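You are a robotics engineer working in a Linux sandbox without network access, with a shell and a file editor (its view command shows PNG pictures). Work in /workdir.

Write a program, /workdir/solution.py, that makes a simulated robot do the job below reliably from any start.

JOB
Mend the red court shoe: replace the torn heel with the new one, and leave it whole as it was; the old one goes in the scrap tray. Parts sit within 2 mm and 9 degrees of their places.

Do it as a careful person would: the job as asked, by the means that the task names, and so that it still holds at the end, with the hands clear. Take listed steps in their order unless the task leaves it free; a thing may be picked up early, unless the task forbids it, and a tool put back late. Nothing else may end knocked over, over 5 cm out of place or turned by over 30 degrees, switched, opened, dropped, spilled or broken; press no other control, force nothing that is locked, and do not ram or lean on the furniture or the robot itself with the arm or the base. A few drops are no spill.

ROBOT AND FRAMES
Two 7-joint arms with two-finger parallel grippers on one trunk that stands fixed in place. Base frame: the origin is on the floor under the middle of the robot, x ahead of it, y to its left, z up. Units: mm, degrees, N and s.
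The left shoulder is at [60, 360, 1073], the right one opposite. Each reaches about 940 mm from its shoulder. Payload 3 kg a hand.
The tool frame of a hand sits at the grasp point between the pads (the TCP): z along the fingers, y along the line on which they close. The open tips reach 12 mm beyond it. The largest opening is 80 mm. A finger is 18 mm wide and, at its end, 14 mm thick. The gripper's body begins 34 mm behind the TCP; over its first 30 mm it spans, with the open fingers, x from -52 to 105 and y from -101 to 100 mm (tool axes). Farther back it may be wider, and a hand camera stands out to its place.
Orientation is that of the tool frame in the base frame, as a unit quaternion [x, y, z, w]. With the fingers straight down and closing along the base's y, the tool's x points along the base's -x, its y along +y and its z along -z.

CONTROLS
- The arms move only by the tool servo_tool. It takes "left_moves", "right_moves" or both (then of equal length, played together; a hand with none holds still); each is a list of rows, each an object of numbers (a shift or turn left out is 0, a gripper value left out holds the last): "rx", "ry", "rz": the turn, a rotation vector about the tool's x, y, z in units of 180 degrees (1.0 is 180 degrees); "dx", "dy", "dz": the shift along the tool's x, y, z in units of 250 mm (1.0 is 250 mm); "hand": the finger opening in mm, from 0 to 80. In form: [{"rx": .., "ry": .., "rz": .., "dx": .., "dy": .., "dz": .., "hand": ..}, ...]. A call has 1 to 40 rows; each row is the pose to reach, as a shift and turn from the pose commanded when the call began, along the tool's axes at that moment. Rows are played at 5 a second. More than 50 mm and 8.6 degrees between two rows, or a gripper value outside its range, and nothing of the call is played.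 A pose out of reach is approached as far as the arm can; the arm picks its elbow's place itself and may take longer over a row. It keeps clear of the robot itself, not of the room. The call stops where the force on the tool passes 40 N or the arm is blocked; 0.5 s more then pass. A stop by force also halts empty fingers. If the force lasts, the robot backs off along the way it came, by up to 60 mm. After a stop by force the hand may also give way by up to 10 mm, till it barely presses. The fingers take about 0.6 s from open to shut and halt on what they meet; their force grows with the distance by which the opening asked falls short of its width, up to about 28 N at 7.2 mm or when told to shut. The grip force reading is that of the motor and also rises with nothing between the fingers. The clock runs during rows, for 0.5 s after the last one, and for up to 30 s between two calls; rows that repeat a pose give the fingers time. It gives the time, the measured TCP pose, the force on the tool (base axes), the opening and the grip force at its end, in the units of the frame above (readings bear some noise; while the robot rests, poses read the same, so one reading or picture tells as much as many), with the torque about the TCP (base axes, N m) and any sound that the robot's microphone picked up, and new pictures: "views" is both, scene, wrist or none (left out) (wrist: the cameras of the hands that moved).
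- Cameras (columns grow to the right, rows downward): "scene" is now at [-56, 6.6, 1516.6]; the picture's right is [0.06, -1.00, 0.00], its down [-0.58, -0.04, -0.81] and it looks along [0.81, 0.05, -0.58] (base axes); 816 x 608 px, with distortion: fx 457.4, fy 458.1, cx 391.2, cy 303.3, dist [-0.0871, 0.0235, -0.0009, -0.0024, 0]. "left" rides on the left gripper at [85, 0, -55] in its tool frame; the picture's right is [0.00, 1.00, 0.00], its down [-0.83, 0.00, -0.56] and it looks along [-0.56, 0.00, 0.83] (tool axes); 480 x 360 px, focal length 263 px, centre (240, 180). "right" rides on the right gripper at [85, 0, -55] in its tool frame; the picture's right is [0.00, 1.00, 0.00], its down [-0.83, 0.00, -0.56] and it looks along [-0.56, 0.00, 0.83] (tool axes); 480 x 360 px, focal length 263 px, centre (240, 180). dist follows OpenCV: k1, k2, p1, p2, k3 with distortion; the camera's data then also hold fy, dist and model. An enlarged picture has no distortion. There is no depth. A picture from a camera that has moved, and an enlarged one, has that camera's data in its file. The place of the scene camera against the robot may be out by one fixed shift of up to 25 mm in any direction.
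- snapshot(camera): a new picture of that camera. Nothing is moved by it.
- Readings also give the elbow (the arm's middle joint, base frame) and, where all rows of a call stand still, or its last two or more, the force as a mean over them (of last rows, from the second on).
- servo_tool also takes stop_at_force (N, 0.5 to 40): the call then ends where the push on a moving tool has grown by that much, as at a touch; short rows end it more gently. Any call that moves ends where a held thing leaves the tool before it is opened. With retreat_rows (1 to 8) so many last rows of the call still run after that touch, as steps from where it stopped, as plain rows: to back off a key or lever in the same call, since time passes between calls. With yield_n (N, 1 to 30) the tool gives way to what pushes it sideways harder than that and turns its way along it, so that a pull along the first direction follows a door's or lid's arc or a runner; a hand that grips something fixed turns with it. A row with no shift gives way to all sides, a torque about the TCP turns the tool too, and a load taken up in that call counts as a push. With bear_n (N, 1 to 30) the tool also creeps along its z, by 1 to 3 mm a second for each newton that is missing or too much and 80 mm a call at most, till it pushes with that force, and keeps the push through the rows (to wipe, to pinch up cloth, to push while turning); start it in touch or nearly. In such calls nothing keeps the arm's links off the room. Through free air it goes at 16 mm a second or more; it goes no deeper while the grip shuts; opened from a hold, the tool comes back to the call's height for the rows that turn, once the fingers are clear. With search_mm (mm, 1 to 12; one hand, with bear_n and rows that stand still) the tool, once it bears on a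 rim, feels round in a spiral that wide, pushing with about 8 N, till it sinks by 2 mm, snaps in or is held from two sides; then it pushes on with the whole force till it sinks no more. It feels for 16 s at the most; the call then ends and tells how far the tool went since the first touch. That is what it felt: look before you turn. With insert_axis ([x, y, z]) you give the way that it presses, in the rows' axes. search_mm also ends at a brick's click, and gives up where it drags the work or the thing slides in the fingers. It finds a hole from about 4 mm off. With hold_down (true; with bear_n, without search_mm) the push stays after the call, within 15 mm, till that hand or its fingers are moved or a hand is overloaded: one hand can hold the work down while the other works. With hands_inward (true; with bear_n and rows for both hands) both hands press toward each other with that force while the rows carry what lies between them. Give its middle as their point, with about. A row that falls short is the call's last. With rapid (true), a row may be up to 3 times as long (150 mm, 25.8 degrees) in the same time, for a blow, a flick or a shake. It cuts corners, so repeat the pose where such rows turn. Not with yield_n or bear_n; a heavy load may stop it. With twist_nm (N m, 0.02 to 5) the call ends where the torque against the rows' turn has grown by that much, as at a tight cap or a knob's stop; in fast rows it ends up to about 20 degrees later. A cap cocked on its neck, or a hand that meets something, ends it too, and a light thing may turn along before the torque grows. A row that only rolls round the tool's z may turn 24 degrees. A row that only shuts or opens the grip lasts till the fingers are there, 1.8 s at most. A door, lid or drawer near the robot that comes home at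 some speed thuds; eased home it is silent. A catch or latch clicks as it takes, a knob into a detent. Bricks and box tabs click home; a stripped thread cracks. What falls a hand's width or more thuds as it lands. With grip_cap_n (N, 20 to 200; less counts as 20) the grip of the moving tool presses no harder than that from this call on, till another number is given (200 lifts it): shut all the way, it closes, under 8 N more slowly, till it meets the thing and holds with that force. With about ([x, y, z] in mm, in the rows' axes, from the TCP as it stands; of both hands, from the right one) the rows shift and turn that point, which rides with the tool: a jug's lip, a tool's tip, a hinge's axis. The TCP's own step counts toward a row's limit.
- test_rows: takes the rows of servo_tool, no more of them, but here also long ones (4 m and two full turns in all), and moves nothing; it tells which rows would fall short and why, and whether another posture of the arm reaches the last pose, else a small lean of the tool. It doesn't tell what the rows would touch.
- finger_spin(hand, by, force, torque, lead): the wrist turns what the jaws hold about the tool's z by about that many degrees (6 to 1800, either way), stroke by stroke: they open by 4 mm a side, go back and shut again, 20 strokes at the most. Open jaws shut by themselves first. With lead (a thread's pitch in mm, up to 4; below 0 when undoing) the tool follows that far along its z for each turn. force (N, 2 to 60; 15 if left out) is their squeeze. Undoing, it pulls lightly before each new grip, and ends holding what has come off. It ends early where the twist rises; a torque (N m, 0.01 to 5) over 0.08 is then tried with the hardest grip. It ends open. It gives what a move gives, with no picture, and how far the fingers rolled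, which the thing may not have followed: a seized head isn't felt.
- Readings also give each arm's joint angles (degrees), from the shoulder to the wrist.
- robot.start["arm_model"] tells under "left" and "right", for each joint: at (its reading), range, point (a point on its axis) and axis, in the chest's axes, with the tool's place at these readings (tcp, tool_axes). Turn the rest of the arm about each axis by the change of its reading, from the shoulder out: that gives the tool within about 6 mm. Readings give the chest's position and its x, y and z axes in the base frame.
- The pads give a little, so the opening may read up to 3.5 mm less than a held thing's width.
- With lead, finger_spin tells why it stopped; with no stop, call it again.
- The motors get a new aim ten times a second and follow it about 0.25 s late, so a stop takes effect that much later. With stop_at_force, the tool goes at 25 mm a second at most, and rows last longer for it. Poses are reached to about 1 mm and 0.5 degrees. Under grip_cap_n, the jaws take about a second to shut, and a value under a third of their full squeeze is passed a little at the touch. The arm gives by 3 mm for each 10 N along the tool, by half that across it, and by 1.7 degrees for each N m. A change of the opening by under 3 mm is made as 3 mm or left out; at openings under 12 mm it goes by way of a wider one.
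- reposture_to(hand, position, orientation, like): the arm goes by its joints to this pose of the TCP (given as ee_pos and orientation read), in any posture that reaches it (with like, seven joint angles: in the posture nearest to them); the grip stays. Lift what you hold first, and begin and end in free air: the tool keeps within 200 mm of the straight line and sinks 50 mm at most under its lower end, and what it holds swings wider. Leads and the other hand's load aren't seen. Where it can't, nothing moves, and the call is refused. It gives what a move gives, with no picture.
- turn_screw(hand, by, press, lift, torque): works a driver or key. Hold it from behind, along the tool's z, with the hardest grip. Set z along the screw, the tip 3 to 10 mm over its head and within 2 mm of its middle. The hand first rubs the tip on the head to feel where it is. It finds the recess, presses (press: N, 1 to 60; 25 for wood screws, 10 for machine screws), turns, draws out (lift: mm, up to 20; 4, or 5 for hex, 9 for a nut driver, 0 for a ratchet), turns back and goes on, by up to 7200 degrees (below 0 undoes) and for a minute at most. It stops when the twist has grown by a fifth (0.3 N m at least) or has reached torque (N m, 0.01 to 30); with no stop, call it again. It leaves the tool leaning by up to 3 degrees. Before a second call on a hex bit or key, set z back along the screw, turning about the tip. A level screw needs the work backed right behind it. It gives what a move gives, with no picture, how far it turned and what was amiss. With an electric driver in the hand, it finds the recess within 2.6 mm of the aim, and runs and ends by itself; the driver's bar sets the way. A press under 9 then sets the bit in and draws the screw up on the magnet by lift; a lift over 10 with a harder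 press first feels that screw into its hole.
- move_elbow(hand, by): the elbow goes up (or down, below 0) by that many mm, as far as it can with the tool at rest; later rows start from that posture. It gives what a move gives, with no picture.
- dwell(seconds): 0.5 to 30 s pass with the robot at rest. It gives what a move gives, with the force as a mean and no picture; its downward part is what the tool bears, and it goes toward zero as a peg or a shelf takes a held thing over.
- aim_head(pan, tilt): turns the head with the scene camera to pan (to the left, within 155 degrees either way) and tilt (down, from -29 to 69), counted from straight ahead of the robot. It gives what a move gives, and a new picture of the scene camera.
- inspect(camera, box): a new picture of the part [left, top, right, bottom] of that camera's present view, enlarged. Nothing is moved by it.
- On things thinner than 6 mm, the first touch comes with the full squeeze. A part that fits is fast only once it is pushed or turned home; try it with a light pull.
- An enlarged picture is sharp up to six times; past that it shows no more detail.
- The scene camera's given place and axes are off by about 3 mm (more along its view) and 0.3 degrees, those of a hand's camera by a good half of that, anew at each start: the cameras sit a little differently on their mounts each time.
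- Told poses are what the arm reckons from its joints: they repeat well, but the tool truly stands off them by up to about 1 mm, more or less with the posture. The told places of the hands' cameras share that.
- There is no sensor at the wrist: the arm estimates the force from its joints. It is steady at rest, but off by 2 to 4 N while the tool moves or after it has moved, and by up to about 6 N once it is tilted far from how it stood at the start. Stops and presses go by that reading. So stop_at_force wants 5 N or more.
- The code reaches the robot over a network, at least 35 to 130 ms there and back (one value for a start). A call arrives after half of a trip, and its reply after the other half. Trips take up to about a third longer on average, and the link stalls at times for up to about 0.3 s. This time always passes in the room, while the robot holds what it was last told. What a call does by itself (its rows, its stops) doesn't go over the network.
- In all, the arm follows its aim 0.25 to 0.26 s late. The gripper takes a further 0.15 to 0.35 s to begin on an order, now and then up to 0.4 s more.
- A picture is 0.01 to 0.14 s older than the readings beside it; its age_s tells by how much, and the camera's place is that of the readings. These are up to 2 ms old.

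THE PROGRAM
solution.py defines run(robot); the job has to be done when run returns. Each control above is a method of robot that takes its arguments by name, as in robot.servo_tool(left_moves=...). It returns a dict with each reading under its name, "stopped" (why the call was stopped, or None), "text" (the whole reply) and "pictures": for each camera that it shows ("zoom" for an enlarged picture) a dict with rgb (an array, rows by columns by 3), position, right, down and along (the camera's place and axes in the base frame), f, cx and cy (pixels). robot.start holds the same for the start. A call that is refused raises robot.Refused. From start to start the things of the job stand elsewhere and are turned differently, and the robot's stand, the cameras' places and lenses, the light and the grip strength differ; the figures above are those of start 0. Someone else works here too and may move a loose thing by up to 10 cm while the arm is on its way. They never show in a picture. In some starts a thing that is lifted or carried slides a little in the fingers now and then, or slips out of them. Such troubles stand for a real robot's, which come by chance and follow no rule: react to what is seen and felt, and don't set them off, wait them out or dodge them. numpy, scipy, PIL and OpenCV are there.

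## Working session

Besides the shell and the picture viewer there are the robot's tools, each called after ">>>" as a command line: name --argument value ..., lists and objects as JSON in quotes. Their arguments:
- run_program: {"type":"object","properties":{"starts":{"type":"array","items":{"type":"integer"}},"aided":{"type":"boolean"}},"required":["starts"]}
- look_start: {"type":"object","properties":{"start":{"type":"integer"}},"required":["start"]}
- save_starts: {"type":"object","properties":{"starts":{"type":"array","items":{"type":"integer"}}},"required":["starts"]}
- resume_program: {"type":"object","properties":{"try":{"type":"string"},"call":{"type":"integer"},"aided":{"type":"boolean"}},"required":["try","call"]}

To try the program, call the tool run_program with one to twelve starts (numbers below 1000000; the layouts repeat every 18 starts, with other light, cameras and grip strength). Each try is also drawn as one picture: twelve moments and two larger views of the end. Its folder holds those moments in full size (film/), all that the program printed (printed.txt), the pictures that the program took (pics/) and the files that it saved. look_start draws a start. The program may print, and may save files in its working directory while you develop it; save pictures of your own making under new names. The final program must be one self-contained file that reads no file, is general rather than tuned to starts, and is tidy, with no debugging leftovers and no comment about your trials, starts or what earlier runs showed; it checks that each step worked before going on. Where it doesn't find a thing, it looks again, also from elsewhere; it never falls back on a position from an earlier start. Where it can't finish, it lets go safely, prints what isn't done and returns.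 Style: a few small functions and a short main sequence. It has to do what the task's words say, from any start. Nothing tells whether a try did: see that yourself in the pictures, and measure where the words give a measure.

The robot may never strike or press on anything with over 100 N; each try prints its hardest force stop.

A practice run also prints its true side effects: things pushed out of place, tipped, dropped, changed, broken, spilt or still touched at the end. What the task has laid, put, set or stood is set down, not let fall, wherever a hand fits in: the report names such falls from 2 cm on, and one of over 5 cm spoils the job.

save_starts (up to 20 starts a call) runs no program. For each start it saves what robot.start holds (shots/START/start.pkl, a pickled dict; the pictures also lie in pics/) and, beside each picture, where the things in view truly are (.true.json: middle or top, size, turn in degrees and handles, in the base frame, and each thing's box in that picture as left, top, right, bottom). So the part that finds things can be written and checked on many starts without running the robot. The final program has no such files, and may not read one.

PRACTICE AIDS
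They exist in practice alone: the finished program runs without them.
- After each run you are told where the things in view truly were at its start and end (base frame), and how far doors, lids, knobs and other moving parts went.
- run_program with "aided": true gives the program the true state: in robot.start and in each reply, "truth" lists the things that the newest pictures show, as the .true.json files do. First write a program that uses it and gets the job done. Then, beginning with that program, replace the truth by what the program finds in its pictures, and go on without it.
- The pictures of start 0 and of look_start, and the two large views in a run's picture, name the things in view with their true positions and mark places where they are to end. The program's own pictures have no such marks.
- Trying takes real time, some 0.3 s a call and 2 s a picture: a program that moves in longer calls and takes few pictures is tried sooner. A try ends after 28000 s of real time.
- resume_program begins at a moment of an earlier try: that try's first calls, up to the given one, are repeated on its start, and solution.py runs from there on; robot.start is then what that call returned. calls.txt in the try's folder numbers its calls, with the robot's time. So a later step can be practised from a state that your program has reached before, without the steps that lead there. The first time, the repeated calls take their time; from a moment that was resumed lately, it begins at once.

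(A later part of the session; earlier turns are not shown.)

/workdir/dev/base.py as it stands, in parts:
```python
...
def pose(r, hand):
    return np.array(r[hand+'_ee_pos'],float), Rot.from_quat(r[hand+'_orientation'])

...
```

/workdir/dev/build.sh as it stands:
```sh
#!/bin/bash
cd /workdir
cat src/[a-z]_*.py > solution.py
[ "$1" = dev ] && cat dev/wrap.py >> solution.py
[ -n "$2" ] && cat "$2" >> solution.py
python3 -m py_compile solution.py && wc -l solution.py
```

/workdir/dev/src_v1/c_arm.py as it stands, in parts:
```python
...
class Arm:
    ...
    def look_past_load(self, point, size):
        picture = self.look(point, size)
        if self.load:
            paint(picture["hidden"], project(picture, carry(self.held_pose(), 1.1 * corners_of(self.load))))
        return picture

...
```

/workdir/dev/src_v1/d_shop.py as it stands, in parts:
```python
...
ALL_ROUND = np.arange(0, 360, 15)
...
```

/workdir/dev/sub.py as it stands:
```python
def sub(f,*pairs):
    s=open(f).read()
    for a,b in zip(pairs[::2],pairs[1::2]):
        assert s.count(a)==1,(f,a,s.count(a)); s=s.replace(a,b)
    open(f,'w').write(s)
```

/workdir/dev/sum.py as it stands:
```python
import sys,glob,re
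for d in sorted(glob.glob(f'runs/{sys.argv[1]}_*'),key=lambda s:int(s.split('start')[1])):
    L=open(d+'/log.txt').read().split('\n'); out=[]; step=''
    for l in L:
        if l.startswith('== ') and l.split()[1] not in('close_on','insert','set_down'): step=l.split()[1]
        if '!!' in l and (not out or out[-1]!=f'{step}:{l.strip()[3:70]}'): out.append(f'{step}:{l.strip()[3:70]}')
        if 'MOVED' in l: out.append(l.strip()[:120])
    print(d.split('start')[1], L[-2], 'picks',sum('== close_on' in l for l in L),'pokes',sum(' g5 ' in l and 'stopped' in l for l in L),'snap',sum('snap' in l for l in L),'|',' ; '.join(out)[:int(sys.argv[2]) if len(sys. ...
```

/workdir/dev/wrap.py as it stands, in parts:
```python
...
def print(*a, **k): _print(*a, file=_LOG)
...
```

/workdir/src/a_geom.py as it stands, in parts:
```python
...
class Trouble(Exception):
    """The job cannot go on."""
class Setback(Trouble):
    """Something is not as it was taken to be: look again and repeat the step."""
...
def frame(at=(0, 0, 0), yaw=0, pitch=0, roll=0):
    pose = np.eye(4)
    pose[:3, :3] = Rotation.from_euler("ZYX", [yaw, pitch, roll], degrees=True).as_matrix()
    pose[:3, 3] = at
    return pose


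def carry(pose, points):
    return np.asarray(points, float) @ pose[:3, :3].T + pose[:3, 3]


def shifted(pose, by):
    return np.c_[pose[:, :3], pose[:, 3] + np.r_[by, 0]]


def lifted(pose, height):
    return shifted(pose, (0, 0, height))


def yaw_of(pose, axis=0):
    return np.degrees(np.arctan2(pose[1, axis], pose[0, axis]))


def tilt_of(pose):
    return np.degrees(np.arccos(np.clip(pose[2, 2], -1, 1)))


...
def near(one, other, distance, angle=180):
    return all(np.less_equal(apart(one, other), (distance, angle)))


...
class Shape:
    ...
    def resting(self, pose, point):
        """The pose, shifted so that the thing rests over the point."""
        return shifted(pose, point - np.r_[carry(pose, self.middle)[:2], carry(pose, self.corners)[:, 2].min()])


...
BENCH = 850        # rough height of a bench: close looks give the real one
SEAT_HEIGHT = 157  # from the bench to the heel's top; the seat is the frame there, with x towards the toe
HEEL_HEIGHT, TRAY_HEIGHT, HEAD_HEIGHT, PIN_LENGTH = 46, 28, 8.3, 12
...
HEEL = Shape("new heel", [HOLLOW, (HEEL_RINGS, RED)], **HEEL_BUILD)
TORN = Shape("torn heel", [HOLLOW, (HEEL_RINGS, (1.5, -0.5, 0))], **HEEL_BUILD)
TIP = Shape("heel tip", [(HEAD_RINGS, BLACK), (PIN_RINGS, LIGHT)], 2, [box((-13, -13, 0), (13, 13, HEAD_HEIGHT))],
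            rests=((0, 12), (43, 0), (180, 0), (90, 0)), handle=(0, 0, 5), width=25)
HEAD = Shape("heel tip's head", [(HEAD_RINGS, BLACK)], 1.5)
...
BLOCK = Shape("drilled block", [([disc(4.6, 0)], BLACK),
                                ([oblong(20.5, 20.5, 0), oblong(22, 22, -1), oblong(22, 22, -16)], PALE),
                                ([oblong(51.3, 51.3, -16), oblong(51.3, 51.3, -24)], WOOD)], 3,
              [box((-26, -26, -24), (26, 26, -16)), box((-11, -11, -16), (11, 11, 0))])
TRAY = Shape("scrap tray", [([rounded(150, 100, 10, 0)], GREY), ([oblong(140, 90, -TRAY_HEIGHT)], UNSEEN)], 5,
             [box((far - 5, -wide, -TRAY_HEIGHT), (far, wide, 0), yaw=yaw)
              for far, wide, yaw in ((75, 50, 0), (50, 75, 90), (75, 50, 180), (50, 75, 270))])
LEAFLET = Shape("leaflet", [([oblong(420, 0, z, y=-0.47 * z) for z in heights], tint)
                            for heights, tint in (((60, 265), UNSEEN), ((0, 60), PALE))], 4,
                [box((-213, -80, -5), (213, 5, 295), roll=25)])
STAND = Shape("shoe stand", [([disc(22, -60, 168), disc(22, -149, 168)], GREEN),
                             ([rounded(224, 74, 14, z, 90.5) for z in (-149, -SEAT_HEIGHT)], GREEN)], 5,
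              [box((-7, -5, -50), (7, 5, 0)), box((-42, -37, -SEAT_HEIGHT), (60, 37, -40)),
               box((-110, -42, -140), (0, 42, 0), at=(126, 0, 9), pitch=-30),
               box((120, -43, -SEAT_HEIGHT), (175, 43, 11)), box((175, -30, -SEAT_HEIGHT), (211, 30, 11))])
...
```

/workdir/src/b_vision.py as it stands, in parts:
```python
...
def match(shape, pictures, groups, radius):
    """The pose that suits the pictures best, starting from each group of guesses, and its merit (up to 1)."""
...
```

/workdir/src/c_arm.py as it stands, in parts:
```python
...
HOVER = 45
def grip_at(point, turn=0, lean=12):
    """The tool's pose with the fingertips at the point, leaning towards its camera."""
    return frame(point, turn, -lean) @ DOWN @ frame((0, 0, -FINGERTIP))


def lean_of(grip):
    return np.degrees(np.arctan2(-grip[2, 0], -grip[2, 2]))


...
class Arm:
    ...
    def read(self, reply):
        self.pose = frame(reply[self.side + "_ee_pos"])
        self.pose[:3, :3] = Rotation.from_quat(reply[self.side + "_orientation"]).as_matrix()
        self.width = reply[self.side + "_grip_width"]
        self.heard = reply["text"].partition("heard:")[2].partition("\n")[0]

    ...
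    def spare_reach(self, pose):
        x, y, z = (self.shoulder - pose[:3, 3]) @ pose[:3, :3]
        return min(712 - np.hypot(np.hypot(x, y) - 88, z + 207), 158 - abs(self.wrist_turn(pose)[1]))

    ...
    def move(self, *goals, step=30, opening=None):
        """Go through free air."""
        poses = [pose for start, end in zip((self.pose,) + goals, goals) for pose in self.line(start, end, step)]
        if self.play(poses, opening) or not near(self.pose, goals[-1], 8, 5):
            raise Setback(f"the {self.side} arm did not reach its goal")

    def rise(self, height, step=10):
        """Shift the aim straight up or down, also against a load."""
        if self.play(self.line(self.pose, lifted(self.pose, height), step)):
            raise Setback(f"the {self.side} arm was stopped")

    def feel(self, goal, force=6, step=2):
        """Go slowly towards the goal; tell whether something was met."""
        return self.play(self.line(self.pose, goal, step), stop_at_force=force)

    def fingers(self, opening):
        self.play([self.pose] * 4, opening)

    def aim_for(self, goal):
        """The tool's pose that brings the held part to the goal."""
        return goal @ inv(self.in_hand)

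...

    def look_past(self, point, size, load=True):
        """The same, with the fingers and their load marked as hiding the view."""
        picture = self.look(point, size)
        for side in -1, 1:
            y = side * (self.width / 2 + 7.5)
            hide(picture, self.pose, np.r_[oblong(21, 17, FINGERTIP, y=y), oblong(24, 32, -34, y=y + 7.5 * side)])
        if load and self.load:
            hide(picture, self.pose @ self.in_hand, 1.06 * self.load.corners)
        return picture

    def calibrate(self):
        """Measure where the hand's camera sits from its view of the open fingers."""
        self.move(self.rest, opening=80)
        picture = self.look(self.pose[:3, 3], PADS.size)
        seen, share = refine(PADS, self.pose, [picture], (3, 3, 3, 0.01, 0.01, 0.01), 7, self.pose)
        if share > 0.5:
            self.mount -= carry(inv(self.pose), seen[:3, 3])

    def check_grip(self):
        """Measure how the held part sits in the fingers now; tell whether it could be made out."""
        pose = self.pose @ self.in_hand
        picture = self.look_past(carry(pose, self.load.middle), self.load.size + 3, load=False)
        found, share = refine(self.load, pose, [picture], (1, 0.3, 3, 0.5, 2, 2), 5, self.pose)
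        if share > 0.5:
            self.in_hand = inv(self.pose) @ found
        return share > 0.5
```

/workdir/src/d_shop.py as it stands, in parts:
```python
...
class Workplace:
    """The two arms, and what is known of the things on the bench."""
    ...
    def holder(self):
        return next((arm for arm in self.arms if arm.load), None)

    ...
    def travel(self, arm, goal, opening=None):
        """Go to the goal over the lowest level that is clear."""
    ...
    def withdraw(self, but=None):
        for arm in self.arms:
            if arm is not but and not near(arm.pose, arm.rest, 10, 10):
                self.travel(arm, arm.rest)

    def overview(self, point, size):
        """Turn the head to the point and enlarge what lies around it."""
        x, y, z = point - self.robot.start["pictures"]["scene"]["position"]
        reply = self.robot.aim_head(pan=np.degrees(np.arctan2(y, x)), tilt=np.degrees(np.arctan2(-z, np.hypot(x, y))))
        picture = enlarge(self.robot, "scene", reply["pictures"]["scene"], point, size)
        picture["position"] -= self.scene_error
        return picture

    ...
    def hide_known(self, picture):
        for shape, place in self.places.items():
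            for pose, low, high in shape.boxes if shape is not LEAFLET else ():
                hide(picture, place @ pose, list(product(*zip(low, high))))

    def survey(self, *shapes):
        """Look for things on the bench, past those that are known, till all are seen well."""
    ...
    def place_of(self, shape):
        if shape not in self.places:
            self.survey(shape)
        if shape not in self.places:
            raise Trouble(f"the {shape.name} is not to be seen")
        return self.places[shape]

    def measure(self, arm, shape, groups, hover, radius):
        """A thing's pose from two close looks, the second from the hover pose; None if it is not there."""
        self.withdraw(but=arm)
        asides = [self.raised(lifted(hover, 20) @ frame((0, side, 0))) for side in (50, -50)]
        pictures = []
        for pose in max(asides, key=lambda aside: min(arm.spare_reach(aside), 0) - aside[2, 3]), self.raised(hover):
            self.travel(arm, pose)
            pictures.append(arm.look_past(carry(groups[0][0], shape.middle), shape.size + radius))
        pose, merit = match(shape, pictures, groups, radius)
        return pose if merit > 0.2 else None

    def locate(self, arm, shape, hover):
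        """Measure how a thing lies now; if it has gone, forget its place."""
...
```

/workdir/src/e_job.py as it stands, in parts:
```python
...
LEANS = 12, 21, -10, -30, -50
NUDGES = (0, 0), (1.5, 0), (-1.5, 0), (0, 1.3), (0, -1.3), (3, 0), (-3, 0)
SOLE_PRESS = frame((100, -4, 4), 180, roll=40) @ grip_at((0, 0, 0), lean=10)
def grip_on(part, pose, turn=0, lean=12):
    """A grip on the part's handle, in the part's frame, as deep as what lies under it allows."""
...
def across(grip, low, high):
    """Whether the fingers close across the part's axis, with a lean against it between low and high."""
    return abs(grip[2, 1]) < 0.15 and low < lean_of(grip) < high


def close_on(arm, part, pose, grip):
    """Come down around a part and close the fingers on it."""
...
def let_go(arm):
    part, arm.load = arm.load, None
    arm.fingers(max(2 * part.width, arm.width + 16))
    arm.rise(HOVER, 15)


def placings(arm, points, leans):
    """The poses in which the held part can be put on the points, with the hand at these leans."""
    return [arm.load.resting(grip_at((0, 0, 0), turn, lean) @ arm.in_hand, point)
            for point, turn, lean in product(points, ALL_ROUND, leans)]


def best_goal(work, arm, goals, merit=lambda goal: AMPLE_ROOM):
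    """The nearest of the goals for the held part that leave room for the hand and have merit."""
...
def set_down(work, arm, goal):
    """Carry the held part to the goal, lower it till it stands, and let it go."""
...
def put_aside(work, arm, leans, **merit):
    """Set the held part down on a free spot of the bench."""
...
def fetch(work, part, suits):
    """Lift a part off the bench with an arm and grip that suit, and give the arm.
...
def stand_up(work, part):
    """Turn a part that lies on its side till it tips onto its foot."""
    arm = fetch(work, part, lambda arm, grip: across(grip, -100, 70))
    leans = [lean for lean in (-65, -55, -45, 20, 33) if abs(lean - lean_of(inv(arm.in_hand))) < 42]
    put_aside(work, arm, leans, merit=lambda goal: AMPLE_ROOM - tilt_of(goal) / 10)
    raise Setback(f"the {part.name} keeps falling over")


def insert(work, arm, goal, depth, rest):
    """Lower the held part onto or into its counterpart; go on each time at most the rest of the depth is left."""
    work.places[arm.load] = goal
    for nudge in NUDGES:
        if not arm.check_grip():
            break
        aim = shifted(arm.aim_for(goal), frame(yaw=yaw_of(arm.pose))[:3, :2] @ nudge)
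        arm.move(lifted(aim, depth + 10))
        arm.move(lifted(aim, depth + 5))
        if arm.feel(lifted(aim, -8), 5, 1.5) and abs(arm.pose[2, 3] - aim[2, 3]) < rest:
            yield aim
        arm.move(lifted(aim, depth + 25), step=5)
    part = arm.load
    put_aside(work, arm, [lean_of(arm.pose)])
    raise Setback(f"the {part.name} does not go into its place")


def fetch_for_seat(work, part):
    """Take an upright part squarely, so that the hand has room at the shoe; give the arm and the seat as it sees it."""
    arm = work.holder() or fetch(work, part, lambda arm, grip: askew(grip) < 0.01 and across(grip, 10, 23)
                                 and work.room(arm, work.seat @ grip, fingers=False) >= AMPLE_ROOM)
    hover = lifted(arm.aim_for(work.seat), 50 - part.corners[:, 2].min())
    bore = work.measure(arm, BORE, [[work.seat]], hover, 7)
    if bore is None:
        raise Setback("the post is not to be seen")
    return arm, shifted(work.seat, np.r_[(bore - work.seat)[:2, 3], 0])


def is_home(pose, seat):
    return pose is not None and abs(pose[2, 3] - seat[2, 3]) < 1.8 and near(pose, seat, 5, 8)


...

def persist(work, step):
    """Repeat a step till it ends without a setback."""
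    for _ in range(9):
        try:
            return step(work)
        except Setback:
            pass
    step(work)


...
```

```bash
cd /workdir; cat > /tmp/e.py <<'E'
exec(open('dev/sub.py').read())
s=open('src/c_arm.py').read(); s=s[:s.index('\n    def check_grip')]; open('src/c_arm.py','w').write(s)
sub('src/c_arm.py','def look_past(self, point, size, load=True):','def look_past(self, point, size):','if load and self.load:','if self.load:')
sub('src/d_shop.py','key=lambda aside: min(arm.spare_reach(aside), 0) - aside[2, 3])','key=lambda aside: 9 * min(arm.spare_reach(aside), 0) - aside[2, 3])')
s=open('src/e_job.py').read()
a=s.index('def insert('); b=s.index('def fetch_for_seat')
s=s[:a]+'''def insert(work, arm, goal, depth, force=5):
    """Feel the held part onto or into its counterpart till it sinks in, and let it go."""
    part, work.places[arm.load] = arm.load, goal
    for nudge in NUDGES:
        aim = shifted(arm.aim_for(goal), frame(yaw=yaw_of(arm.pose))[:3, :2] @ nudge)
        arm.move(lifted(aim, depth + 14), lifted(aim, depth + 8), step=8)
        if arm.feel(lifted(aim, -10), force, 1.3) and arm.pose[2, 3] - aim[2, 3] < 8.3:
            return let_go(arm)
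        arm.move(lifted(aim, depth + 14), step=8)
    put_aside(work, arm, [lean_of(arm.pose)])
    raise Setback(f"the {part.name} does not go into its place")


'''+s[b:]
a=s.index('def is_home(')
s=s[:a]+'''def is_home(work, pose):
    return abs(pose[2, 3] - work.seat[2, 3]) < 2 and near(pose, work.seat, 6, 8)


def is_on_shoe(work, part):
    return not work.holder() and part in work.places and near(work.places[part], work.seat, 15)


def look_at_tip(work, radius=6):
    """The pose of the tip on the shoe, home or not."""
    work.places.pop(TIP, None)
    hover = lifted(work.seat @ grip_at((0, 0, 0)), HOVER + 10)
    tip = work.measure(work.right, HEAD, [[work.seat], [lifted(work.seat, 6)]], hover, radius)
    if tip is None:
        raise Setback("the heel tip is not on the shoe")
    work.places[TIP] = tip
    return tip


def press_tip(work, tip):
    """Press on the tip's head with closed fingers."""
    right, press = work.right, tip @ grip_at((0, 0, HEAD_HEIGHT), lean=0)
    right.move(lifted(press, 20), opening=0)
    right.fingers(0)
    right.feel(lifted(press, -30), 24, 1.3)
    right.move(lifted(press, HOVER), step=8)
    right.fingers(2 * TIP.width)


# ---------------------------------------------------------------- the job

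def find_stand(work):
    """find the shoe's stand"""
    for arm in work.arms:
        arm.calibrate()
    for side in 0, 300, -300:
        picture = work.overview(np.array([700, side, BENCH + 50]), 300)
        guesses = [frame((x, side + y, BENCH + SEAT_HEIGHT), yaw)
                   for x, y, yaw in product((600, 800), (-200, 0, 200), range(0, 360, 10))]
        seat, merit = match(STAND, [picture], [guesses], 100)
        if merit > 0.2:
            work.places = {STAND: seat, TORN: seat}
            work.hide_known(picture)
            guesses = [seat @ frame((along, -80, -SEAT_HEIGHT), yaw)
                       for along, yaw in product(range(0, 250, 50), (-4, 0, 4))]
            work.places[LEAFLET] = match(LEAFLET, [picture], [guesses], 36)[0]
            return work.survey(BLOCK, TRAY, HEEL)
    raise Trouble("the stand is not to be seen")


def find_seat(work):
    """find the shoe's heel"""
    seat = look_at_tip(work, 45)
    work.scene_error = (work.seat - seat)[:3, 3]
    work.places = {shape: shifted(pose, -work.scene_error) for shape, pose in work.places.items()}
    work.places.update({STAND: seat, TORN: seat, TIP: seat})


def pull_tip(work):
    """pull the tip out of the heel"""
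    if not is_on_shoe(work, TIP):
        return
    left, right, work.handled = *work.arms, TIP
    tip, press = look_at_tip(work), work.seat @ SOLE_PRESS
    work.travel(left, lifted(press, 50), opening=0)
    left.move(lifted(press, 15))
    try:
        if not left.feel(lifted(press, -15)):
            raise Setback("the left hand did not meet the sole")
        left.rise(-12, 2)
        close_on(right, TIP, tip, grip_on(TIP, tip))
        right.rise(30, 2)
    finally:
        left.rise(60)


def park_tip(work):
    """park the tip in the drilled block"""
    right = work.right
    if not right.load:
        if tilt_of(work.place_of(TIP)) > 135:
            raise Trouble("pin up")
        if tilt_of(work.place_of(TIP)) > 65:
            stand_up(work, TIP)
        fetch(work, TIP, lambda arm, grip: arm is right and across(grip, -45, 23))
    block = work.place_of(BLOCK)
    goal = best_goal(work, right, [frame(block[:3, 3], turn) for turn in ALL_ROUND])
    block = work.locate(right, BLOCK, lifted(right.aim_for(goal), HOVER))
    insert(work, right, frame(block[:3, 3], yaw_of(goal)), PIN_LENGTH)


def scrap_torn_heel(work):
    """put the torn heel into the scrap tray"""
    right = work.right
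    work.place_of(TRAY)
    if not right.load:
        fetch(work, TORN, lambda arm, grip: arm is right and across(grip, -100, 100))
    goal = best_goal(work, right, placings(right, [carry(work.places[TRAY], (0, 0, 4 - TRAY_HEIGHT))], [12]))
    tray = work.locate(right, TRAY, lifted(right.aim_for(goal), HOVER + 40))
    set_down(work, right, TORN.resting(goal, carry(tray, (0, 0, 4 - TRAY_HEIGHT))))


def fit_new_heel(work):
    """put the new heel over the post"""
    if not work.holder() and tilt_of(work.place_of(HEEL)) > 60:
        stand_up(work, HEEL)
    arm, seat = fetch_for_seat(work, HEEL)
    insert(work, arm, seat, HEEL_HEIGHT)
    if not is_home(work, work.locate(arm, HEEL, arm.pose)):
        raise Setback("the new heel is not down on the sole")


def fit_tip(work):
    """click the tip into the new heel"""
    if not is_on_shoe(work, TIP):
        if not work.holder() and tilt_of(work.place_of(TIP)) > 20:
            park_tip(work)
        insert(work, *fetch_for_seat(work, TIP), PIN_LENGTH, force=8)
    press_tip(work, look_at_tip(work))
    if not is_home(work, look_at_tip(work)):
        raise Setback("the heel tip is not home")


'''+s[s.index('def persist('):]
open('src/e_job.py','w').write(s)
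E
python3 /tmp/e.py && dev/build.sh dev
```

```text
981 solution.py
```

>>> run_program --starts '[31,33]' --aided true

```text
start 31: the program ran to its end; ended at 219 s after 113 calls; force stops 0; side effects: none; picture: runs/024_start31/film.png
truly, at the start (base frame, mm): new heel middle [627.0, 203.0, 873.0], turned 150.0 degrees; small heel tip middle [711.0, -76.0, 1006.0], turned 90.0 degrees; torn heel middle [711.0, -76.0, 984.0], turned 90.0 degrees; scrap tray top [675.0, -190.0, 854.0], turned -87.0 degrees; red court shoe middle [712.0, 15.0, 945.0], turned 90.0 degrees; drilled block middle [614.0, 39.0, 862.0], turned -104.0 degrees; scrap tray middle [675.0, -190.0, 864.0], turned -87.0 degrees
truly, at the end (base frame, mm): new heel middle [711.0, -76.0, 984.0], turned 90.0 degrees; small heel tip middle [711.0, -77.0, 1006.0], turned 90.0 degrees; torn heel middle [675.0, -190.0, 877.0], turned 89.0 degrees; scrap tray top [675.0, -190.0, 854.0], turned -87.0 degrees; scrap tray middle [675.0, -190.0, 864.0], turned -87.0 degrees
truly, parts that move: top stock chest drawer slides from 0 (shut) to 343 (open) mm: 0 at the start, 0 to 0 on the way, 0 at the end; second stock chest drawer slides from 0 (shut) to 343 (open) mm: 0 at the start, 0 to 0 on the way, 0 at the end

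start 33: the program ran to its end; ended at 327 s after 170 calls; force stops 0; side effects: none; picture: runs/024_start33/film.png
truly, at the start (base frame, mm): new heel middle [738.0, 201.0, 873.0], turned -55.0 degrees; small heel tip middle [761.0, -77.0, 1006.0], turned 90.0 degrees; torn heel middle [761.0, -76.0, 984.0], turned 90.0 degrees; scrap tray top [703.0, -177.0, 854.0], turned -94.0 degrees; scrap tray middle [703.0, -177.0, 864.0], turned -94.0 degrees; red court shoe middle [762.0, 15.0, 945.0], turned 90.0 degrees; drilled block middle [644.0, -53.0, 862.0], turned -90.0 degrees
truly, at the end (base frame, mm): new heel middle [761.0, -76.0, 984.0], turned 90.0 degrees; small heel tip middle [761.0, -77.0, 1006.0], turned 90.0 degrees; torn heel middle [703.0, -177.0, 877.0], turned 89.0 degrees; scrap tray top [703.0, -177.0, 854.0], turned -94.0 degrees
truly, parts that move: top stock chest drawer slides from 0 (shut) to 343 (open) mm: 0 at the start, 0 to 0 on the way, 0 at the end; second stock chest drawer slides from 0 (shut) to 343 (open) mm: 0 at the start, 0 to 0 on the way, 0 at the end
```

```bash
cd /workdir; python3 dev/sum.py 024; sed -n '/== fit_new_heel/,$p' runs/024_start31/log.txt | cut -c1-170 | sed 's/stopped in row.*force on.*/STOP/' | head -70
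```

```text
31 calls 113 time 219.2 picks 5 pokes 2 snap 1 | fit_new_heel:Setback the new heel is hard to get at
33 calls 170 time 327.3 picks 6 pokes 9 snap 1 | fit_new_heel:Setback the new heel is hard to get at ; fit_new_heel:Setback the new heel does not go into its place
== fit_new_heel #50 t97
 match new heel r30 merit 0.77 0s [627.9 202.5 896.9] ypr [149.9  -0.   -0. ] mid [627.3 202.9 873.9] truth@54 [627. 203. 873.] y150 t0 [18, 19]
== close_on #54 t104 right turn -180 lean 12 world -30 12
   #55 t105 r n2 g [627.7 202.1 918.4] F [ 0.   0.3 -0.2] w 58.3  
   #56 t108 r n12 g6 [626.5 203.4 896.8] F [1.1 0.  0.3] w 58.3  
   #57 t110 r n5 g [626.7 203.4 897.2] F [ 0.3  0.1 -0.3] w 30.0  
   #58 t113 HELD new heel [  4.5   0.6  23.5   0.  179.7] hand z 962
== set_down #58 t113 [590.2 203.  896.9] ypr [179.6  -0.    0.1]
   #60 t120 r n24 g6 [588.8 203.7 897.1] F [ 0.2 -1.2 -0.1] w 30.0 STOP
   #61 t122 r n5 g [588.9 203.7 897.2] F [ 0.2 -1.3 -0.2] w 58.1  
   !! Setback the new heel is hard to get at
== fit_new_heel #62 t124
 match new heel r30 merit 0.79 0s [590.3 204.2 896.4] ypr [179.7  -0.    0.1] mid [589.6 204.2 873.4] truth@66 [589. 203. 873.] y179 t0 [20, 21]
== close_on #66 t129 right turn -90 lean 12 world 90 12
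   #67 t130 r n2 g [589.7 203.4 917.9] F [ 0.7 -1.1 -0.1] w 58.1  
   #68 t133 r n12 g6 [590.6 203.3 896.6] F [ 1.5 -0.9  0.6] w 58.1  
   #69 t135 r n5 g [590.7 203.3 896.6] F [ 1.3 -0.7  0.5] w 29.3  
   #70 t138 HELD new heel [ 4.   0.1 23.   0.  90.3] hand z 961
 match post's bore r7 merit 0.89 0s [ 712.   -76.6 1007.9] ypr [90.3  0.   0. ] mid [ 712.   -76.6 1006.9]  [22, 23]
== insert #74 t144
   #75 t146 HELD new heel [ 4.9  0.7 22.3  1.  90.7] hand z 1062
   #76 t154 r n37 g5 [ 711.1  -76.7 1015.3] F [ 0.2 -1.4 -0.4] w 29.3  
   #76 t154 HELD new heel [ 4.   0.7 23.   0.  90. ] hand z 1015
   #77 t157 r n14 g5 [ 711.3  -76.6 1007.5] F [ 1.  -0.4  1. ] w 29.3 STOP
   #78 t159 r n5 g [ 711.3  -76.6 1007.6] F [ 0.9 -0.2  1. ] w 58.3  
 match new heel r30 merit 0.63 1s [ 711.6  -76.8 1007.2] ypr [90.4  0.   0. ] mid [711.6 -76.1 984.2] truth@83 [712. -76. 984.] y91 t0 [24, 25]
== fit_tip #83 t163
 match heel tip r30 merit 0.76 0s [613.3  38.7 873.9] ypr [15.8  0.   0. ] mid [613.5  38.8 872.1] truth@87 [613.  39. 872.] y15 t0 [26, 27]
== close_on #87 t169 right turn 0 lean 12 world 16 12
   #88 t170 r n2 g [611.7  38.1 910.4] F [ 0.3 -0.5  0.7] w 50.4  
   #89 t173 r n12 g6 [611.3  38.4 888.7] F [ 1.1 -0.3  0.7] w 50.4  
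   #90 t176 r n5 g [611.3  38.6 888.8] F [ 1.9 -0.5  0.2] w 23.5  
   #91 t178 HELD heel tip [ 2.1 -0.5 16.8  0.  -1. ] hand z 954
 match post's bore r7 merit 0.88 0s [ 711.3  -76.3 1007.9] ypr [90.9  0.   0. ] mid [ 711.3  -76.3 1006.9]  [28, 29]
== insert #95 t184
   #97 t190 r n25 g8 [ 711.6  -78.  1027.7] F [1.7 0.  1. ] w 24.7 STOP
   #98 t192 r n5 g [ 711.6  -78.  1027.7] F [1.9 0.  0.7] w 49.7  
 match heel tip's head r6 merit 0.56 0s [ 711.3  -76.4 1013. ] ypr [89.6  0.   0. ] mid [ 711.3  -76.1 1017.2] truth@103 [ 711.  -77. 1011.] y90 t0 [30, 31]
   #104 t198 r n3 g [ 712.   -76.4 1054.2] F [ 0.7 -0.5  0.3] w 0.0  
   #105 t200 r n5 g [ 712.   -76.5 1054.2] F [ 1.1 -0.6  0.2] w 0.0  
   #106 t207 r n37 g24 [ 711.5  -76.  1028.7] F [-0.1 -0.5  1.3] w 0.0 STOP
   #108 t212 r n5 g [ 710.9  -76.7 1077.6] F [ 0.2 -0.6 -0.2] w 49.7  
 match heel tip's head r6 merit 0.81 0s [ 710.8  -76.5 1007.6] ypr [89.9  0.   0. ] mid [ 710.8  -76.2 1011.7] truth@112 [ 711.  -77. 1006.] y90 t0 [32, 33]
calls 113 time 219.2
```

```bash
cd /workdir; sed -n '/== fit_new_heel/,/== fit_tip/p' runs/024_start33/log.txt | cut -c1-170 | sed 's/stopped in row.*force on.*/STOP/' | grep -v 'n5 g \|n2 g \|n3 g ' | head -70
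```

```text
== fit_new_heel #50 t97
 match new heel r30 merit 0.80 0s [737.7 201.5 896.1] ypr [-54.7   0.   -0. ] mid [738.1 200.9 873.1] truth@55 [738. 201. 873.] y-55 t0 [18, 19]
== close_on #55 t107 left turn 0 lean 12 world -55 12
   #57 t112 l n12 g6 [737.4 202.1 895.5] F [-1.9 -0.7  1.9] w 58.3  
== set_down #59 t117 [691.3 244.2 897.3] ypr [-45.   -0.    0.2]
   #60 t119 HELD new heel [ 2.6 -0.3 22.2  0.   0. ] hand z 926
   #61 t123 l n24 g6 [691.2 243.8 895.7] F [-0.8 -0.8  1.4] w 29.8 STOP
   !! Setback the new heel is hard to get at
== fit_new_heel #63 t127
 match new heel r30 merit 0.79 0s [691.5 243.8 896.1] ypr [-44.3  -0.    0.2] mid [692.1 243.3 873.1] truth@67 [692. 243. 873.] y-45 t0 [20, 21]
== close_on #67 t133 left turn -90 lean 21 world -134 21
   #69 t137 l n12 g6 [692.4 244.7 896. ] F [-1.2  0.3  1.9] w 57.7  
   #71 t142 HELD new heel [ 6.5  0.8 21.4  0.  89. ] hand z 960
   #72 t148 HELD new heel [ 8.2  0.7 24.9  1.  91.1] hand z 1124
 match post's bore r7 merit 0.88 0s [ 761.4  -77.7 1008.2] ypr [90.3  0.   0. ] mid [ 761.4  -77.7 1007.2]  [22, 23]
== insert #75 t149
   #77 t154 l n37 g5 [ 760.5  -78.  1056.6] F [ 0.2 -0.5  1.9] w 28.5 STOP
   #80 t160 l n37 g5 [ 758.9  -77.  1042.7] F [0.5 0.7 1.8] w 28.5 STOP
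   #83 t165 l n37 g5 [ 761.7  -77.5 1056.7] F [ 0.4 -0.3  2.1] w 28.5 STOP
   #86 t170 l n37 g5 [ 760.4  -78.7 1056.7] F [-0.1 -1.   1.9] w 28.5 STOP
   #89 t174 l n37 g5 [ 760.4  -76.5 1056.5] F [-1.3 -0.7  1.1] w 28.5 STOP
   #92 t179 l n37 g5 [ 757.   -77.4 1056.4] F [-0.5  0.2  1.9] w 28.5 STOP
   #95 t184 l n37 g5 [ 763.7  -77.7 1056.9] F [-1.2  0.1  1.9] w 28.5 STOP
== set_down #96 t185 [641.7  53.1 897.4] ypr [89.7  0.1  0.3]
   #98 t192 l n24 g6 [641.   52.4 899.9] F [-1.3 -0.5  0.7] w 28.5 STOP
   !! Setback the new heel does not go into its place
== fit_new_heel #100 t196
 match new heel r30 merit 0.80 0s [641.6  52.7 895.8] ypr [91.   0.1  0.3] mid [641.5  53.3 872.8] truth@105 [642.  53. 873.] y91 t0 [24, 25]
== close_on #105 t207 right turn -90 lean 12 world 1 12
   #107 t212 r n13 g6 [641.   51.9 895.1] F [-0.4 -0.3 -0.1] w 58.3  
   #109 t216 HELD new heel [ 3.7 -0.4 21.3  0.  89.9] hand z 961
 match post's bore r7 merit 0.90 0s [ 760.9  -76.3 1008.2] ypr [89.8  0.   0. ] mid [ 760.9  -76.3 1007.2]  [26, 27]
== insert #113 t221
   #115 t231 r n37 g5 [ 760.5  -76.3 1015.3] F [-1.2  1.   0.7] w 29.8  
   #116 t234 r n15 g5 [ 760.3  -76.5 1005.9] F [-0.2  0.4  1. ] w 29.8 STOP
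 match new heel r30 merit 0.68 0s [ 760.7  -76.7 1007.3] ypr [90. -0.  0.] mid [760.7 -76.  984.3] truth@122 [761. -77. 984.] y90 t0 [28, 29]
== fit_tip #122 t241
```

```bash
cd /workdir; cat > /tmp/e.py <<'E'
exec(open('dev/sub.py').read())
s=open('src/e_job.py').read()
s=s[:s.index('def persist(')]+'''def clear_away(work):
    """take the hands away"""
    if work.holder():
        put_aside(work, work.holder(), LEANS)
    work.withdraw()


def attempt(work, step):
    """Repeat a step till it ends without a setback; tell whether it did."""
    for _ in range(12):
        try:
            step(work)
            return True
        except Trouble as trouble:
            print(f"Trying to {step.__doc__}: {trouble}.")
            if not isinstance(trouble, Setback):
                break
    return False


def run(robot):
    work = Workplace(robot)
    steps = [find_stand, find_seat, pull_tip, park_tip, scrap_torn_heel, fit_new_heel, fit_tip]
    while steps and attempt(work, steps[0]):
        steps.pop(0)
    if not attempt(work, clear_away):
        steps.append(clear_away)
    print("Not done: " + "; ".join(step.__doc__ for step in steps) + "." if steps else "The shoe is mended.")
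'''
open('src/e_job.py','w').write(s)
sub('src/e_job.py','NUDGES = (0, 0), (1.5, 0), (-1.5, 0), (0, 1.3), (0, -1.3), (3, 0), (-3, 0)',
'NUDGES = sorted(product((0, 1.7, -1.7, 3.4, -3.4), (0, 1.5, -1.5)), key=lambda by: np.hypot(by[0], 1.5 * by[1]))[:11]')
E
python3 /tmp/e.py && dev/build.sh dev
```

```text
994 solution.py
```

>>> run_program --starts '[34,35,36,37,38,39,40,41,42,43,44,45]' --aided true

```text
start 34: the program ran to its end; ended at 242 s after 115 calls; force stops 0; side effects: none; picture: runs/025_start34/film.png
truly, at the start (base frame, mm): new heel middle [671.0, 118.0, 873.0], turned 171.0 degrees; small heel tip middle [761.0, -27.0, 1006.0], turned 90.0 degrees; torn heel middle [761.0, -26.0, 984.0], turned 90.0 degrees; scrap tray top [715.0, -127.0, 854.0], turned -91.0 degrees
truly, at the end (base frame, mm): new heel middle [762.0, -27.0, 984.0], turned 90.0 degrees; small heel tip middle [761.0, -27.0, 1006.0], turned 89.0 degrees; torn heel middle [715.0, -126.0, 877.0], turned 88.0 degrees; scrap tray top [715.0, -127.0, 854.0], turned -91.0 degrees
truly, parts that move: top stock chest drawer slides from 0 (shut) to 343 (open) mm: 0 at the start, 0 to 0 on the way, 0 at the end; second stock chest drawer slides from 0 (shut) to 343 (open) mm: 0 at the start, 0 to 0 on the way, 0 at the end

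start 35: the program ran to its end; ended at 231 s after 119 calls; force stops 0; side effects: none; picture: runs/025_start35/film.png
truly, at the start (base frame, mm): new heel middle [767.0, 153.0, 873.0], turned -15.0 degrees; small heel tip middle [761.0, -126.0, 1006.0], turned 90.0 degrees; torn heel middle [761.0, -126.0, 984.0], turned 90.0 degrees; scrap tray top [711.0, -236.0, 854.0], turned -84.0 degrees; scrap tray middle [711.0, -236.0, 864.0], turned -84.0 degrees; red court shoe middle [762.0, -35.0, 945.0], turned 90.0 degrees; drilled block middle [657.0, -108.0, 862.0], turned -78.0 degrees
truly, at the end (base frame, mm): new heel middle [761.0, -126.0, 984.0], turned 90.0 degrees; small heel tip middle [761.0, -127.0, 1006.0], turned 89.0 degrees; torn heel middle [711.0, -235.0, 877.0], turned 88.0 degrees; scrap tray top [711.0, -236.0, 854.0], turned -84.0 degrees; scrap tray middle [711.0, -236.0, 864.0], turned -84.0 degrees
truly, parts that move: top stock chest drawer slides from 0 (shut) to 343 (open) mm: 0 at the start, 0 to 0 on the way, 0 at the end; second stock chest drawer slides from 0 (shut) to 343 (open) mm: 0 at the start, 0 to 0 on the way, 0 at the end

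start 36: the program ran to its end; ended at 193 s after 101 calls; force stops 0; side effects: none; picture: runs/025_start36/film.png
truly, at the start (base frame, mm): new heel middle [657.0, 95.0, 873.0], turned -39.0 degrees; small heel tip middle [761.0, -127.0, 1006.0], turned 90.0 degrees; torn heel middle [761.0, -126.0, 984.0], turned 90.0 degrees; scrap tray top [700.0, -228.0, 854.0], turned -93.0 degrees; red court shoe middle [762.0, -35.0, 945.0], turned 90.0 degrees; scrap tray middle [700.0, -228.0, 864.0], turned -93.0 degrees
truly, at the end (base frame, mm): new heel middle [761.0, -127.0, 984.0], turned 91.0 degrees; small heel tip middle [761.0, -127.0, 1006.0], turned 89.0 degrees; torn heel middle [700.0, -227.0, 877.0], turned 89.0 degrees; scrap tray top [700.0, -228.0, 854.0], turned -93.0 degrees; scrap tray middle [700.0, -228.0, 864.0], turned -93.0 degrees
truly, parts that move: top stock chest drawer slides from 0 (shut) to 343 (open) mm: 0 at the start, 0 to 0 on the way, 0 at the end; second stock chest drawer slides from 0 (shut) to 343 (open) mm: 0 at the start, 0 to 0 on the way, 0 at the end

start 37: the program ran to its end; ended at 276 s after 146 calls; force stops 0; side effects: none; picture: runs/025_start37/film.png
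truly, at the start (base frame, mm): new heel middle [719.0, 233.0, 873.0], turned -90.0 degrees; small heel tip middle [761.0, -27.0, 1006.0], turned 90.0 degrees; torn heel middle [761.0, -26.0, 984.0], turned 90.0 degrees; scrap tray top [731.0, -136.0, 854.0], turned -87.0 degrees; scrap tray middle [731.0, -136.0, 864.0], turned -87.0 degrees; red court shoe middle [762.0, 65.0, 945.0], turned 90.0 degrees; drilled block middle [656.0, 93.0, 862.0], turned -93.0 degrees
truly, at the end (base frame, mm): new heel middle [761.0, -26.0, 984.0], turned 90.0 degrees; small heel tip middle [761.0, -27.0, 1006.0], turned 89.0 degrees; torn heel middle [731.0, -135.0, 877.0], turned 89.0 degrees; scrap tray top [731.0, -136.0, 854.0], turned -87.0 degrees; red court shoe middle [762.0, 64.0, 945.0], turned 90.0 degrees; scrap tray middle [731.0, -136.0, 864.0], turned -87.0 degrees; drilled block middle [656.0, 92.0, 862.0], turned -94.0 degrees; leaflet middle [940.0, 107.0, 983.0], turned -90.0 degrees; top stock chest drawer middle [755.0, 150.0, 723.0], slid to 0.0 (shut 0.0, open 343.0)
truly, parts that move: top stock chest drawer slides from 0 (shut) to 343 (open) mm: 0 at the start, 0 to 0 on the way, 0 at the end; second stock chest drawer slides from 0 (shut) to 343 (open) mm: 0 at the start, 0 to 0 on the way, 0 at the end

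start 38: the program ran to its end; ended at 232 s after 119 calls; force stops 0; side effects: none; picture: runs/025_start38/film.png
truly, at the start (base frame, mm): new heel middle [614.0, 83.0, 873.0], turned 123.0 degrees; small heel tip middle [711.0, -76.0, 1006.0], turned 90.0 degrees; torn heel middle [711.0, -76.0, 984.0], turned 90.0 degrees; scrap tray top [665.0, -190.0, 854.0], turned -91.0 degrees; red court shoe middle [712.0, 15.0, 945.0], turned 90.0 degrees; drilled block middle [620.0, -58.0, 862.0], turned -76.0 degrees
truly, at the end (base frame, mm): new heel middle [710.0, -76.0, 984.0], turned 93.0 degrees; small heel tip middle [710.0, -77.0, 1006.0], turned 88.0 degrees; torn heel middle [666.0, -191.0, 877.0], turned 90.0 degrees; scrap tray top [665.0, -190.0, 854.0], turned -91.0 degrees; scrap tray middle [665.0, -190.0, 864.0], turned -91.0 degrees
truly, parts that move: top stock chest drawer slides from 0 (shut) to 343 (open) mm: 0 at the start, 0 to 0 on the way, 0 at the end; second stock chest drawer slides from 0 (shut) to 343 (open) mm: 0 at the start, 0 to 0 on the way, 0 at the end

start 39: the program ran to its end; ended at 197 s after 101 calls; force stops 0; side effects: none; picture: runs/025_start39/film.png
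truly, at the start (base frame, mm): new heel middle [606.0, 148.0, 873.0], turned -49.0 degrees; small heel tip middle [711.0, -26.0, 1006.0], turned 90.0 degrees; torn heel middle [711.0, -26.0, 984.0], turned 90.0 degrees; scrap tray top [679.0, -135.0, 854.0], turned -89.0 degrees; scrap tray middle [679.0, -135.0, 864.0], turned -89.0 degrees; red court shoe middle [712.0, 65.0, 945.0], turned 90.0 degrees
truly, at the end (base frame, mm): new heel middle [711.0, -26.0, 984.0], turned 90.0 degrees; small heel tip middle [711.0, -27.0, 1006.0], turned 89.0 degrees; torn heel middle [678.0, -134.0, 877.0], turned 89.0 degrees; scrap tray top [679.0, -135.0, 854.0], turned -89.0 degrees
truly, parts that move: top stock chest drawer slides from 0 (shut) to 343 (open) mm: 0 at the start, 0 to 0 on the way, 0 at the end; second stock chest drawer slides from 0 (shut) to 343 (open) mm: 0 at the start, 0 to 0 on the way, 0 at the end

start 40: the program ran to its end; ended at 198 s after 101 calls; force stops 0; side effects: none; picture: runs/025_start40/film.png
truly, at the start (base frame, mm): new heel middle [676.0, 137.0, 873.0], turned -27.0 degrees; small heel tip middle [711.0, -176.0, 1006.0], turned 90.0 degrees; torn heel middle [711.0, -176.0, 984.0], turned 90.0 degrees; scrap tray top [702.0, -279.0, 854.0], turned -86.0 degrees; red court shoe middle [712.0, -85.0, 945.0], turned 90.0 degrees; drilled block middle [606.0, -144.0, 862.0], turned -67.0 degrees
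truly, at the end (base frame, mm): new heel middle [712.0, -175.0, 984.0], turned 91.0 degrees; small heel tip middle [712.0, -176.0, 1006.0], turned 90.0 degrees; torn heel middle [703.0, -279.0, 877.0], turned 89.0 degrees; scrap tray top [702.0, -279.0, 854.0], turned -86.0 degrees; scrap tray middle [702.0, -279.0, 864.0], turned -86.0 degrees; drilled block middle [606.0, -144.0, 862.0], turned -67.0 degrees
truly, parts that move: top stock chest drawer slides from 0 (shut) to 343 (open) mm: 0 at the start, 0 to 0 on the way, 0 at the end; second stock chest drawer slides from 0 (shut) to 343 (open) mm: 0 at the start, 0 to 0 on the way, 0 at the end

start 41: the program ran to its end; ended at 668 s after 190 calls; force stops 0; side effects: none; picture: runs/025_start41/film.png
truly, at the start (base frame, mm): new heel middle [729.0, 179.0, 873.0], turned -50.0 degrees; small heel tip middle [711.0, -176.0, 1006.0], turned 90.0 degrees; torn heel middle [711.0, -176.0, 984.0], turned 90.0 degrees; scrap tray top [643.0, -291.0, 854.0], turned -95.0 degrees; red court shoe middle [712.0, -85.0, 945.0], turned 90.0 degrees; scrap tray middle [643.0, -291.0, 864.0], turned -95.0 degrees; drilled block middle [598.0, -150.0, 862.0], turned -73.0 degrees
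truly, at the end (base frame, mm): new heel middle [729.0, 179.0, 873.0], turned -50.0 degrees; small heel tip middle [599.0, -150.0, 872.0], turned 31.0 degrees; torn heel middle [711.0, -176.0, 984.0], turned 90.0 degrees; scrap tray top [643.0, -291.0, 854.0], turned -95.0 degrees; scrap tray middle [643.0, -291.0, 864.0], turned -95.0 degrees; drilled block middle [598.0, -150.0, 862.0], turned -73.0 degrees
truly, parts that move: top stock chest drawer slides from 0 (shut) to 343 (open) mm: 0 at the start, 0 to 0 on the way, 0 at the end; second stock chest drawer slides from 0 (shut) to 343 (open) mm: 0 at the start, 0 to 0 on the way, 0 at the end

start 42: the program ran to its end; ended at 239 s after 121 calls; force stops 0; side effects: none; picture: runs/025_start42/film.png
truly, at the start (base frame, mm): new heel middle [725.0, 230.0, 873.0], turned 80.0 degrees; small heel tip middle [761.0, -77.0, 1006.0], turned 90.0 degrees; torn heel middle [761.0, -76.0, 984.0], turned 90.0 degrees; scrap tray top [713.0, -185.0, 854.0], turned -81.0 degrees; scrap tray middle [713.0, -185.0, 864.0], turned -81.0 degrees; red court shoe middle [762.0, 15.0, 945.0], turned 90.0 degrees; drilled block middle [666.0, 1.0, 862.0], turned -111.0 degrees
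truly, at the end (base frame, mm): new heel middle [761.0, -77.0, 984.0], turned 90.0 degrees; small heel tip middle [761.0, -77.0, 1006.0], turned 89.0 degrees; torn heel middle [713.0, -184.0, 877.0], turned 88.0 degrees; scrap tray top [713.0, -185.0, 854.0], turned -81.0 degrees
truly, parts that move: top stock chest drawer slides from 0 (shut) to 343 (open) mm: 0 at the start, 0 to 0 on the way, 0 at the end; second stock chest drawer slides from 0 (shut) to 343 (open) mm: 0 at the start, 0 to 0 on the way, 0 at the end

start 43: the program ran to its end; ended at 228 s after 112 calls; force stops 0; side effects: none; picture: runs/025_start43/film.png
truly, at the start (base frame, mm): new heel middle [639.0, 225.0, 873.0], turned 131.0 degrees; small heel tip middle [711.0, -77.0, 1006.0], turned 90.0 degrees; torn heel middle [711.0, -76.0, 984.0], turned 90.0 degrees; scrap tray top [674.0, -186.0, 854.0], turned -97.0 degrees; red court shoe middle [712.0, 15.0, 945.0], turned 90.0 degrees
truly, at the end (base frame, mm): new heel middle [712.0, -77.0, 984.0], turned 90.0 degrees; small heel tip middle [711.0, -77.0, 1006.0], turned 90.0 degrees; torn heel middle [674.0, -185.0, 877.0], turned 88.0 degrees; scrap tray top [674.0, -186.0, 854.0], turned -97.0 degrees; scrap tray middle [674.0, -186.0, 864.0], turned -97.0 degrees
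truly, parts that move: top stock chest drawer slides from 0 (shut) to 343 (open) mm: 0 at the start, 0 to 0 on the way, 0 at the end; second stock chest drawer slides from 0 (shut) to 343 (open) mm: 0 at the start, 0 to 0 on the way, 0 at the end

start 44: the program ran to its end; ended at 1184 s after 314 calls; force stops 0; side effects: none; picture: runs/025_start44/film.png
truly, at the start (base frame, mm): new heel middle [608.0, 149.0, 873.0], turned 38.0 degrees; small heel tip middle [711.0, -76.0, 1006.0], turned 90.0 degrees; torn heel middle [711.0, -76.0, 984.0], turned 90.0 degrees; scrap tray top [655.0, -184.0, 854.0], turned -95.0 degrees; red court shoe middle [712.0, 15.0, 945.0], turned 90.0 degrees; drilled block middle [617.0, 20.0, 862.0], turned -116.0 degrees
truly, at the end (base frame, mm): new heel middle [608.0, 149.0, 873.0], turned 38.0 degrees; small heel tip middle [617.0, 20.0, 872.0], turned 15.0 degrees; torn heel middle [711.0, -76.0, 984.0], turned 90.0 degrees; scrap tray top [655.0, -184.0, 854.0], turned -95.0 degrees; scrap tray middle [655.0, -184.0, 864.0], turned -95.0 degrees
truly, parts that move: top stock chest drawer slides from 0 (shut) to 343 (open) mm: 0 at the start, 0 to 0 on the way, 0 at the end; second stock chest drawer slides from 0 (shut) to 343 (open) mm: 0 at the start, 0 to 0 on the way, 0 at the end

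start 45: the program ran to its end; ended at 156 s after 57 calls; force stops 0; side effects: none; picture: runs/025_start45/film.png
truly, at the start (base frame, mm): new heel middle [683.0, 289.0, 873.0], turned 65.0 degrees; small heel tip middle [711.0, -27.0, 1006.0], turned 90.0 degrees; torn heel middle [711.0, -26.0, 984.0], turned 90.0 degrees; scrap tray top [637.0, -130.0, 854.0], turned -91.0 degrees; red court shoe middle [712.0, 65.0, 945.0], turned 90.0 degrees; drilled block middle [602.0, 101.0, 862.0], turned -69.0 degrees; scrap tray middle [637.0, -130.0, 864.0], turned -91.0 degrees; leaflet middle [887.0, 147.0, 983.0], turned -93.0 degrees
truly, at the end (base frame, mm): new heel middle [683.0, 289.0, 873.0], turned 65.0 degrees; small heel tip middle [602.0, 101.0, 872.0], turned 15.0 degrees; torn heel middle [711.0, -26.0, 984.0], turned 90.0 degrees; scrap tray top [637.0, -130.0, 854.0], turned -91.0 degrees
truly, parts that move: top stock chest drawer slides from 0 (shut) to 343 (open) mm: 0 at the start, 0 to 0 on the way, 0 at the end; second stock chest drawer slides from 0 (shut) to 343 (open) mm: 0 at the start, 0 to 0 on the way, 0 at the end
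```

```bash
cd /workdir; python3 dev/sum.py 025 700
```

```text
34 calls 115 time 242.0 picks 5 pokes 2 snap 1 | fit_new_heel:Setback the new heel is hard to get at
35 calls 119 time 230.8 picks 5 pokes 2 snap 1 | fit_new_heel:Setback the new heel is hard to get at ; fit_new_heel:Setback the new heel lies otherwise than it seemed
36 calls 101 time 193.4 picks 4 pokes 2 snap 1 | 
37 calls 146 time 276.1 picks 5 pokes 6 snap 1 | fit_new_heel:Setback the new heel is hard to get at ; fit_tip:Setback the right arm did not reach its goal
38 calls 119 time 231.6 picks 4 pokes 3 snap 1 | MOVED new heel @58 [614.0, 83.0, 873.0] y123.0 -> @59 [600.0, 133.0, 873.0] y121.0 t0 ; MOVED new heel @59 [600.0, 133.0, 873.0] y121.0 -> @60 [598.0, 143.0, 873.0] y120.0 t0 ; MOVED new heel @60 [598.0, 143.0, 873.0] y120.0 -> @61 [594.0, 157.0, 873.0] y120.0 t0 ; fit_new_heel:Setback the new heel is not where it was
39 calls 101 time 196.8 picks 4 pokes 2 snap 1 | 
40 calls 101 time 197.9 picks 4 pokes 2 snap 1 | 
41 calls 190 time 667.9 picks 1 pokes 1 snap 0 | scrap_torn_heel:Setback the torn heel is not where it was ; scrap_torn_heel:Trouble the torn heel is not to be seen
42 calls 121 time 239.1 picks 4 pokes 8 snap 1 | 
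43 calls 112 time 227.9 picks 4 pokes 2 snap 1 | MOVED new heel @53 [639.0, 225.0, 873.0] y131.0 -> @54 [696.0, 267.0, 873.0] y120.0 t0 ; MOVED new heel @54 [696.0, 267.0, 873.0] y120.0 -> @55 [713.0, 280.0, 873.0] y119.0 t0 ; fit_new_heel:Setback the new heel is not where it was
44 calls 314 time 1183.6 picks 1 pokes 1 snap 0 | scrap_torn_heel:Setback the torn heel is not where it was
45 calls 57 time 156.4 picks 1 pokes 1 snap 0 | scrap_torn_heel:Setback the torn heel is not where it was ; scrap_torn_heel:Trouble the torn heel is not to be seen
```

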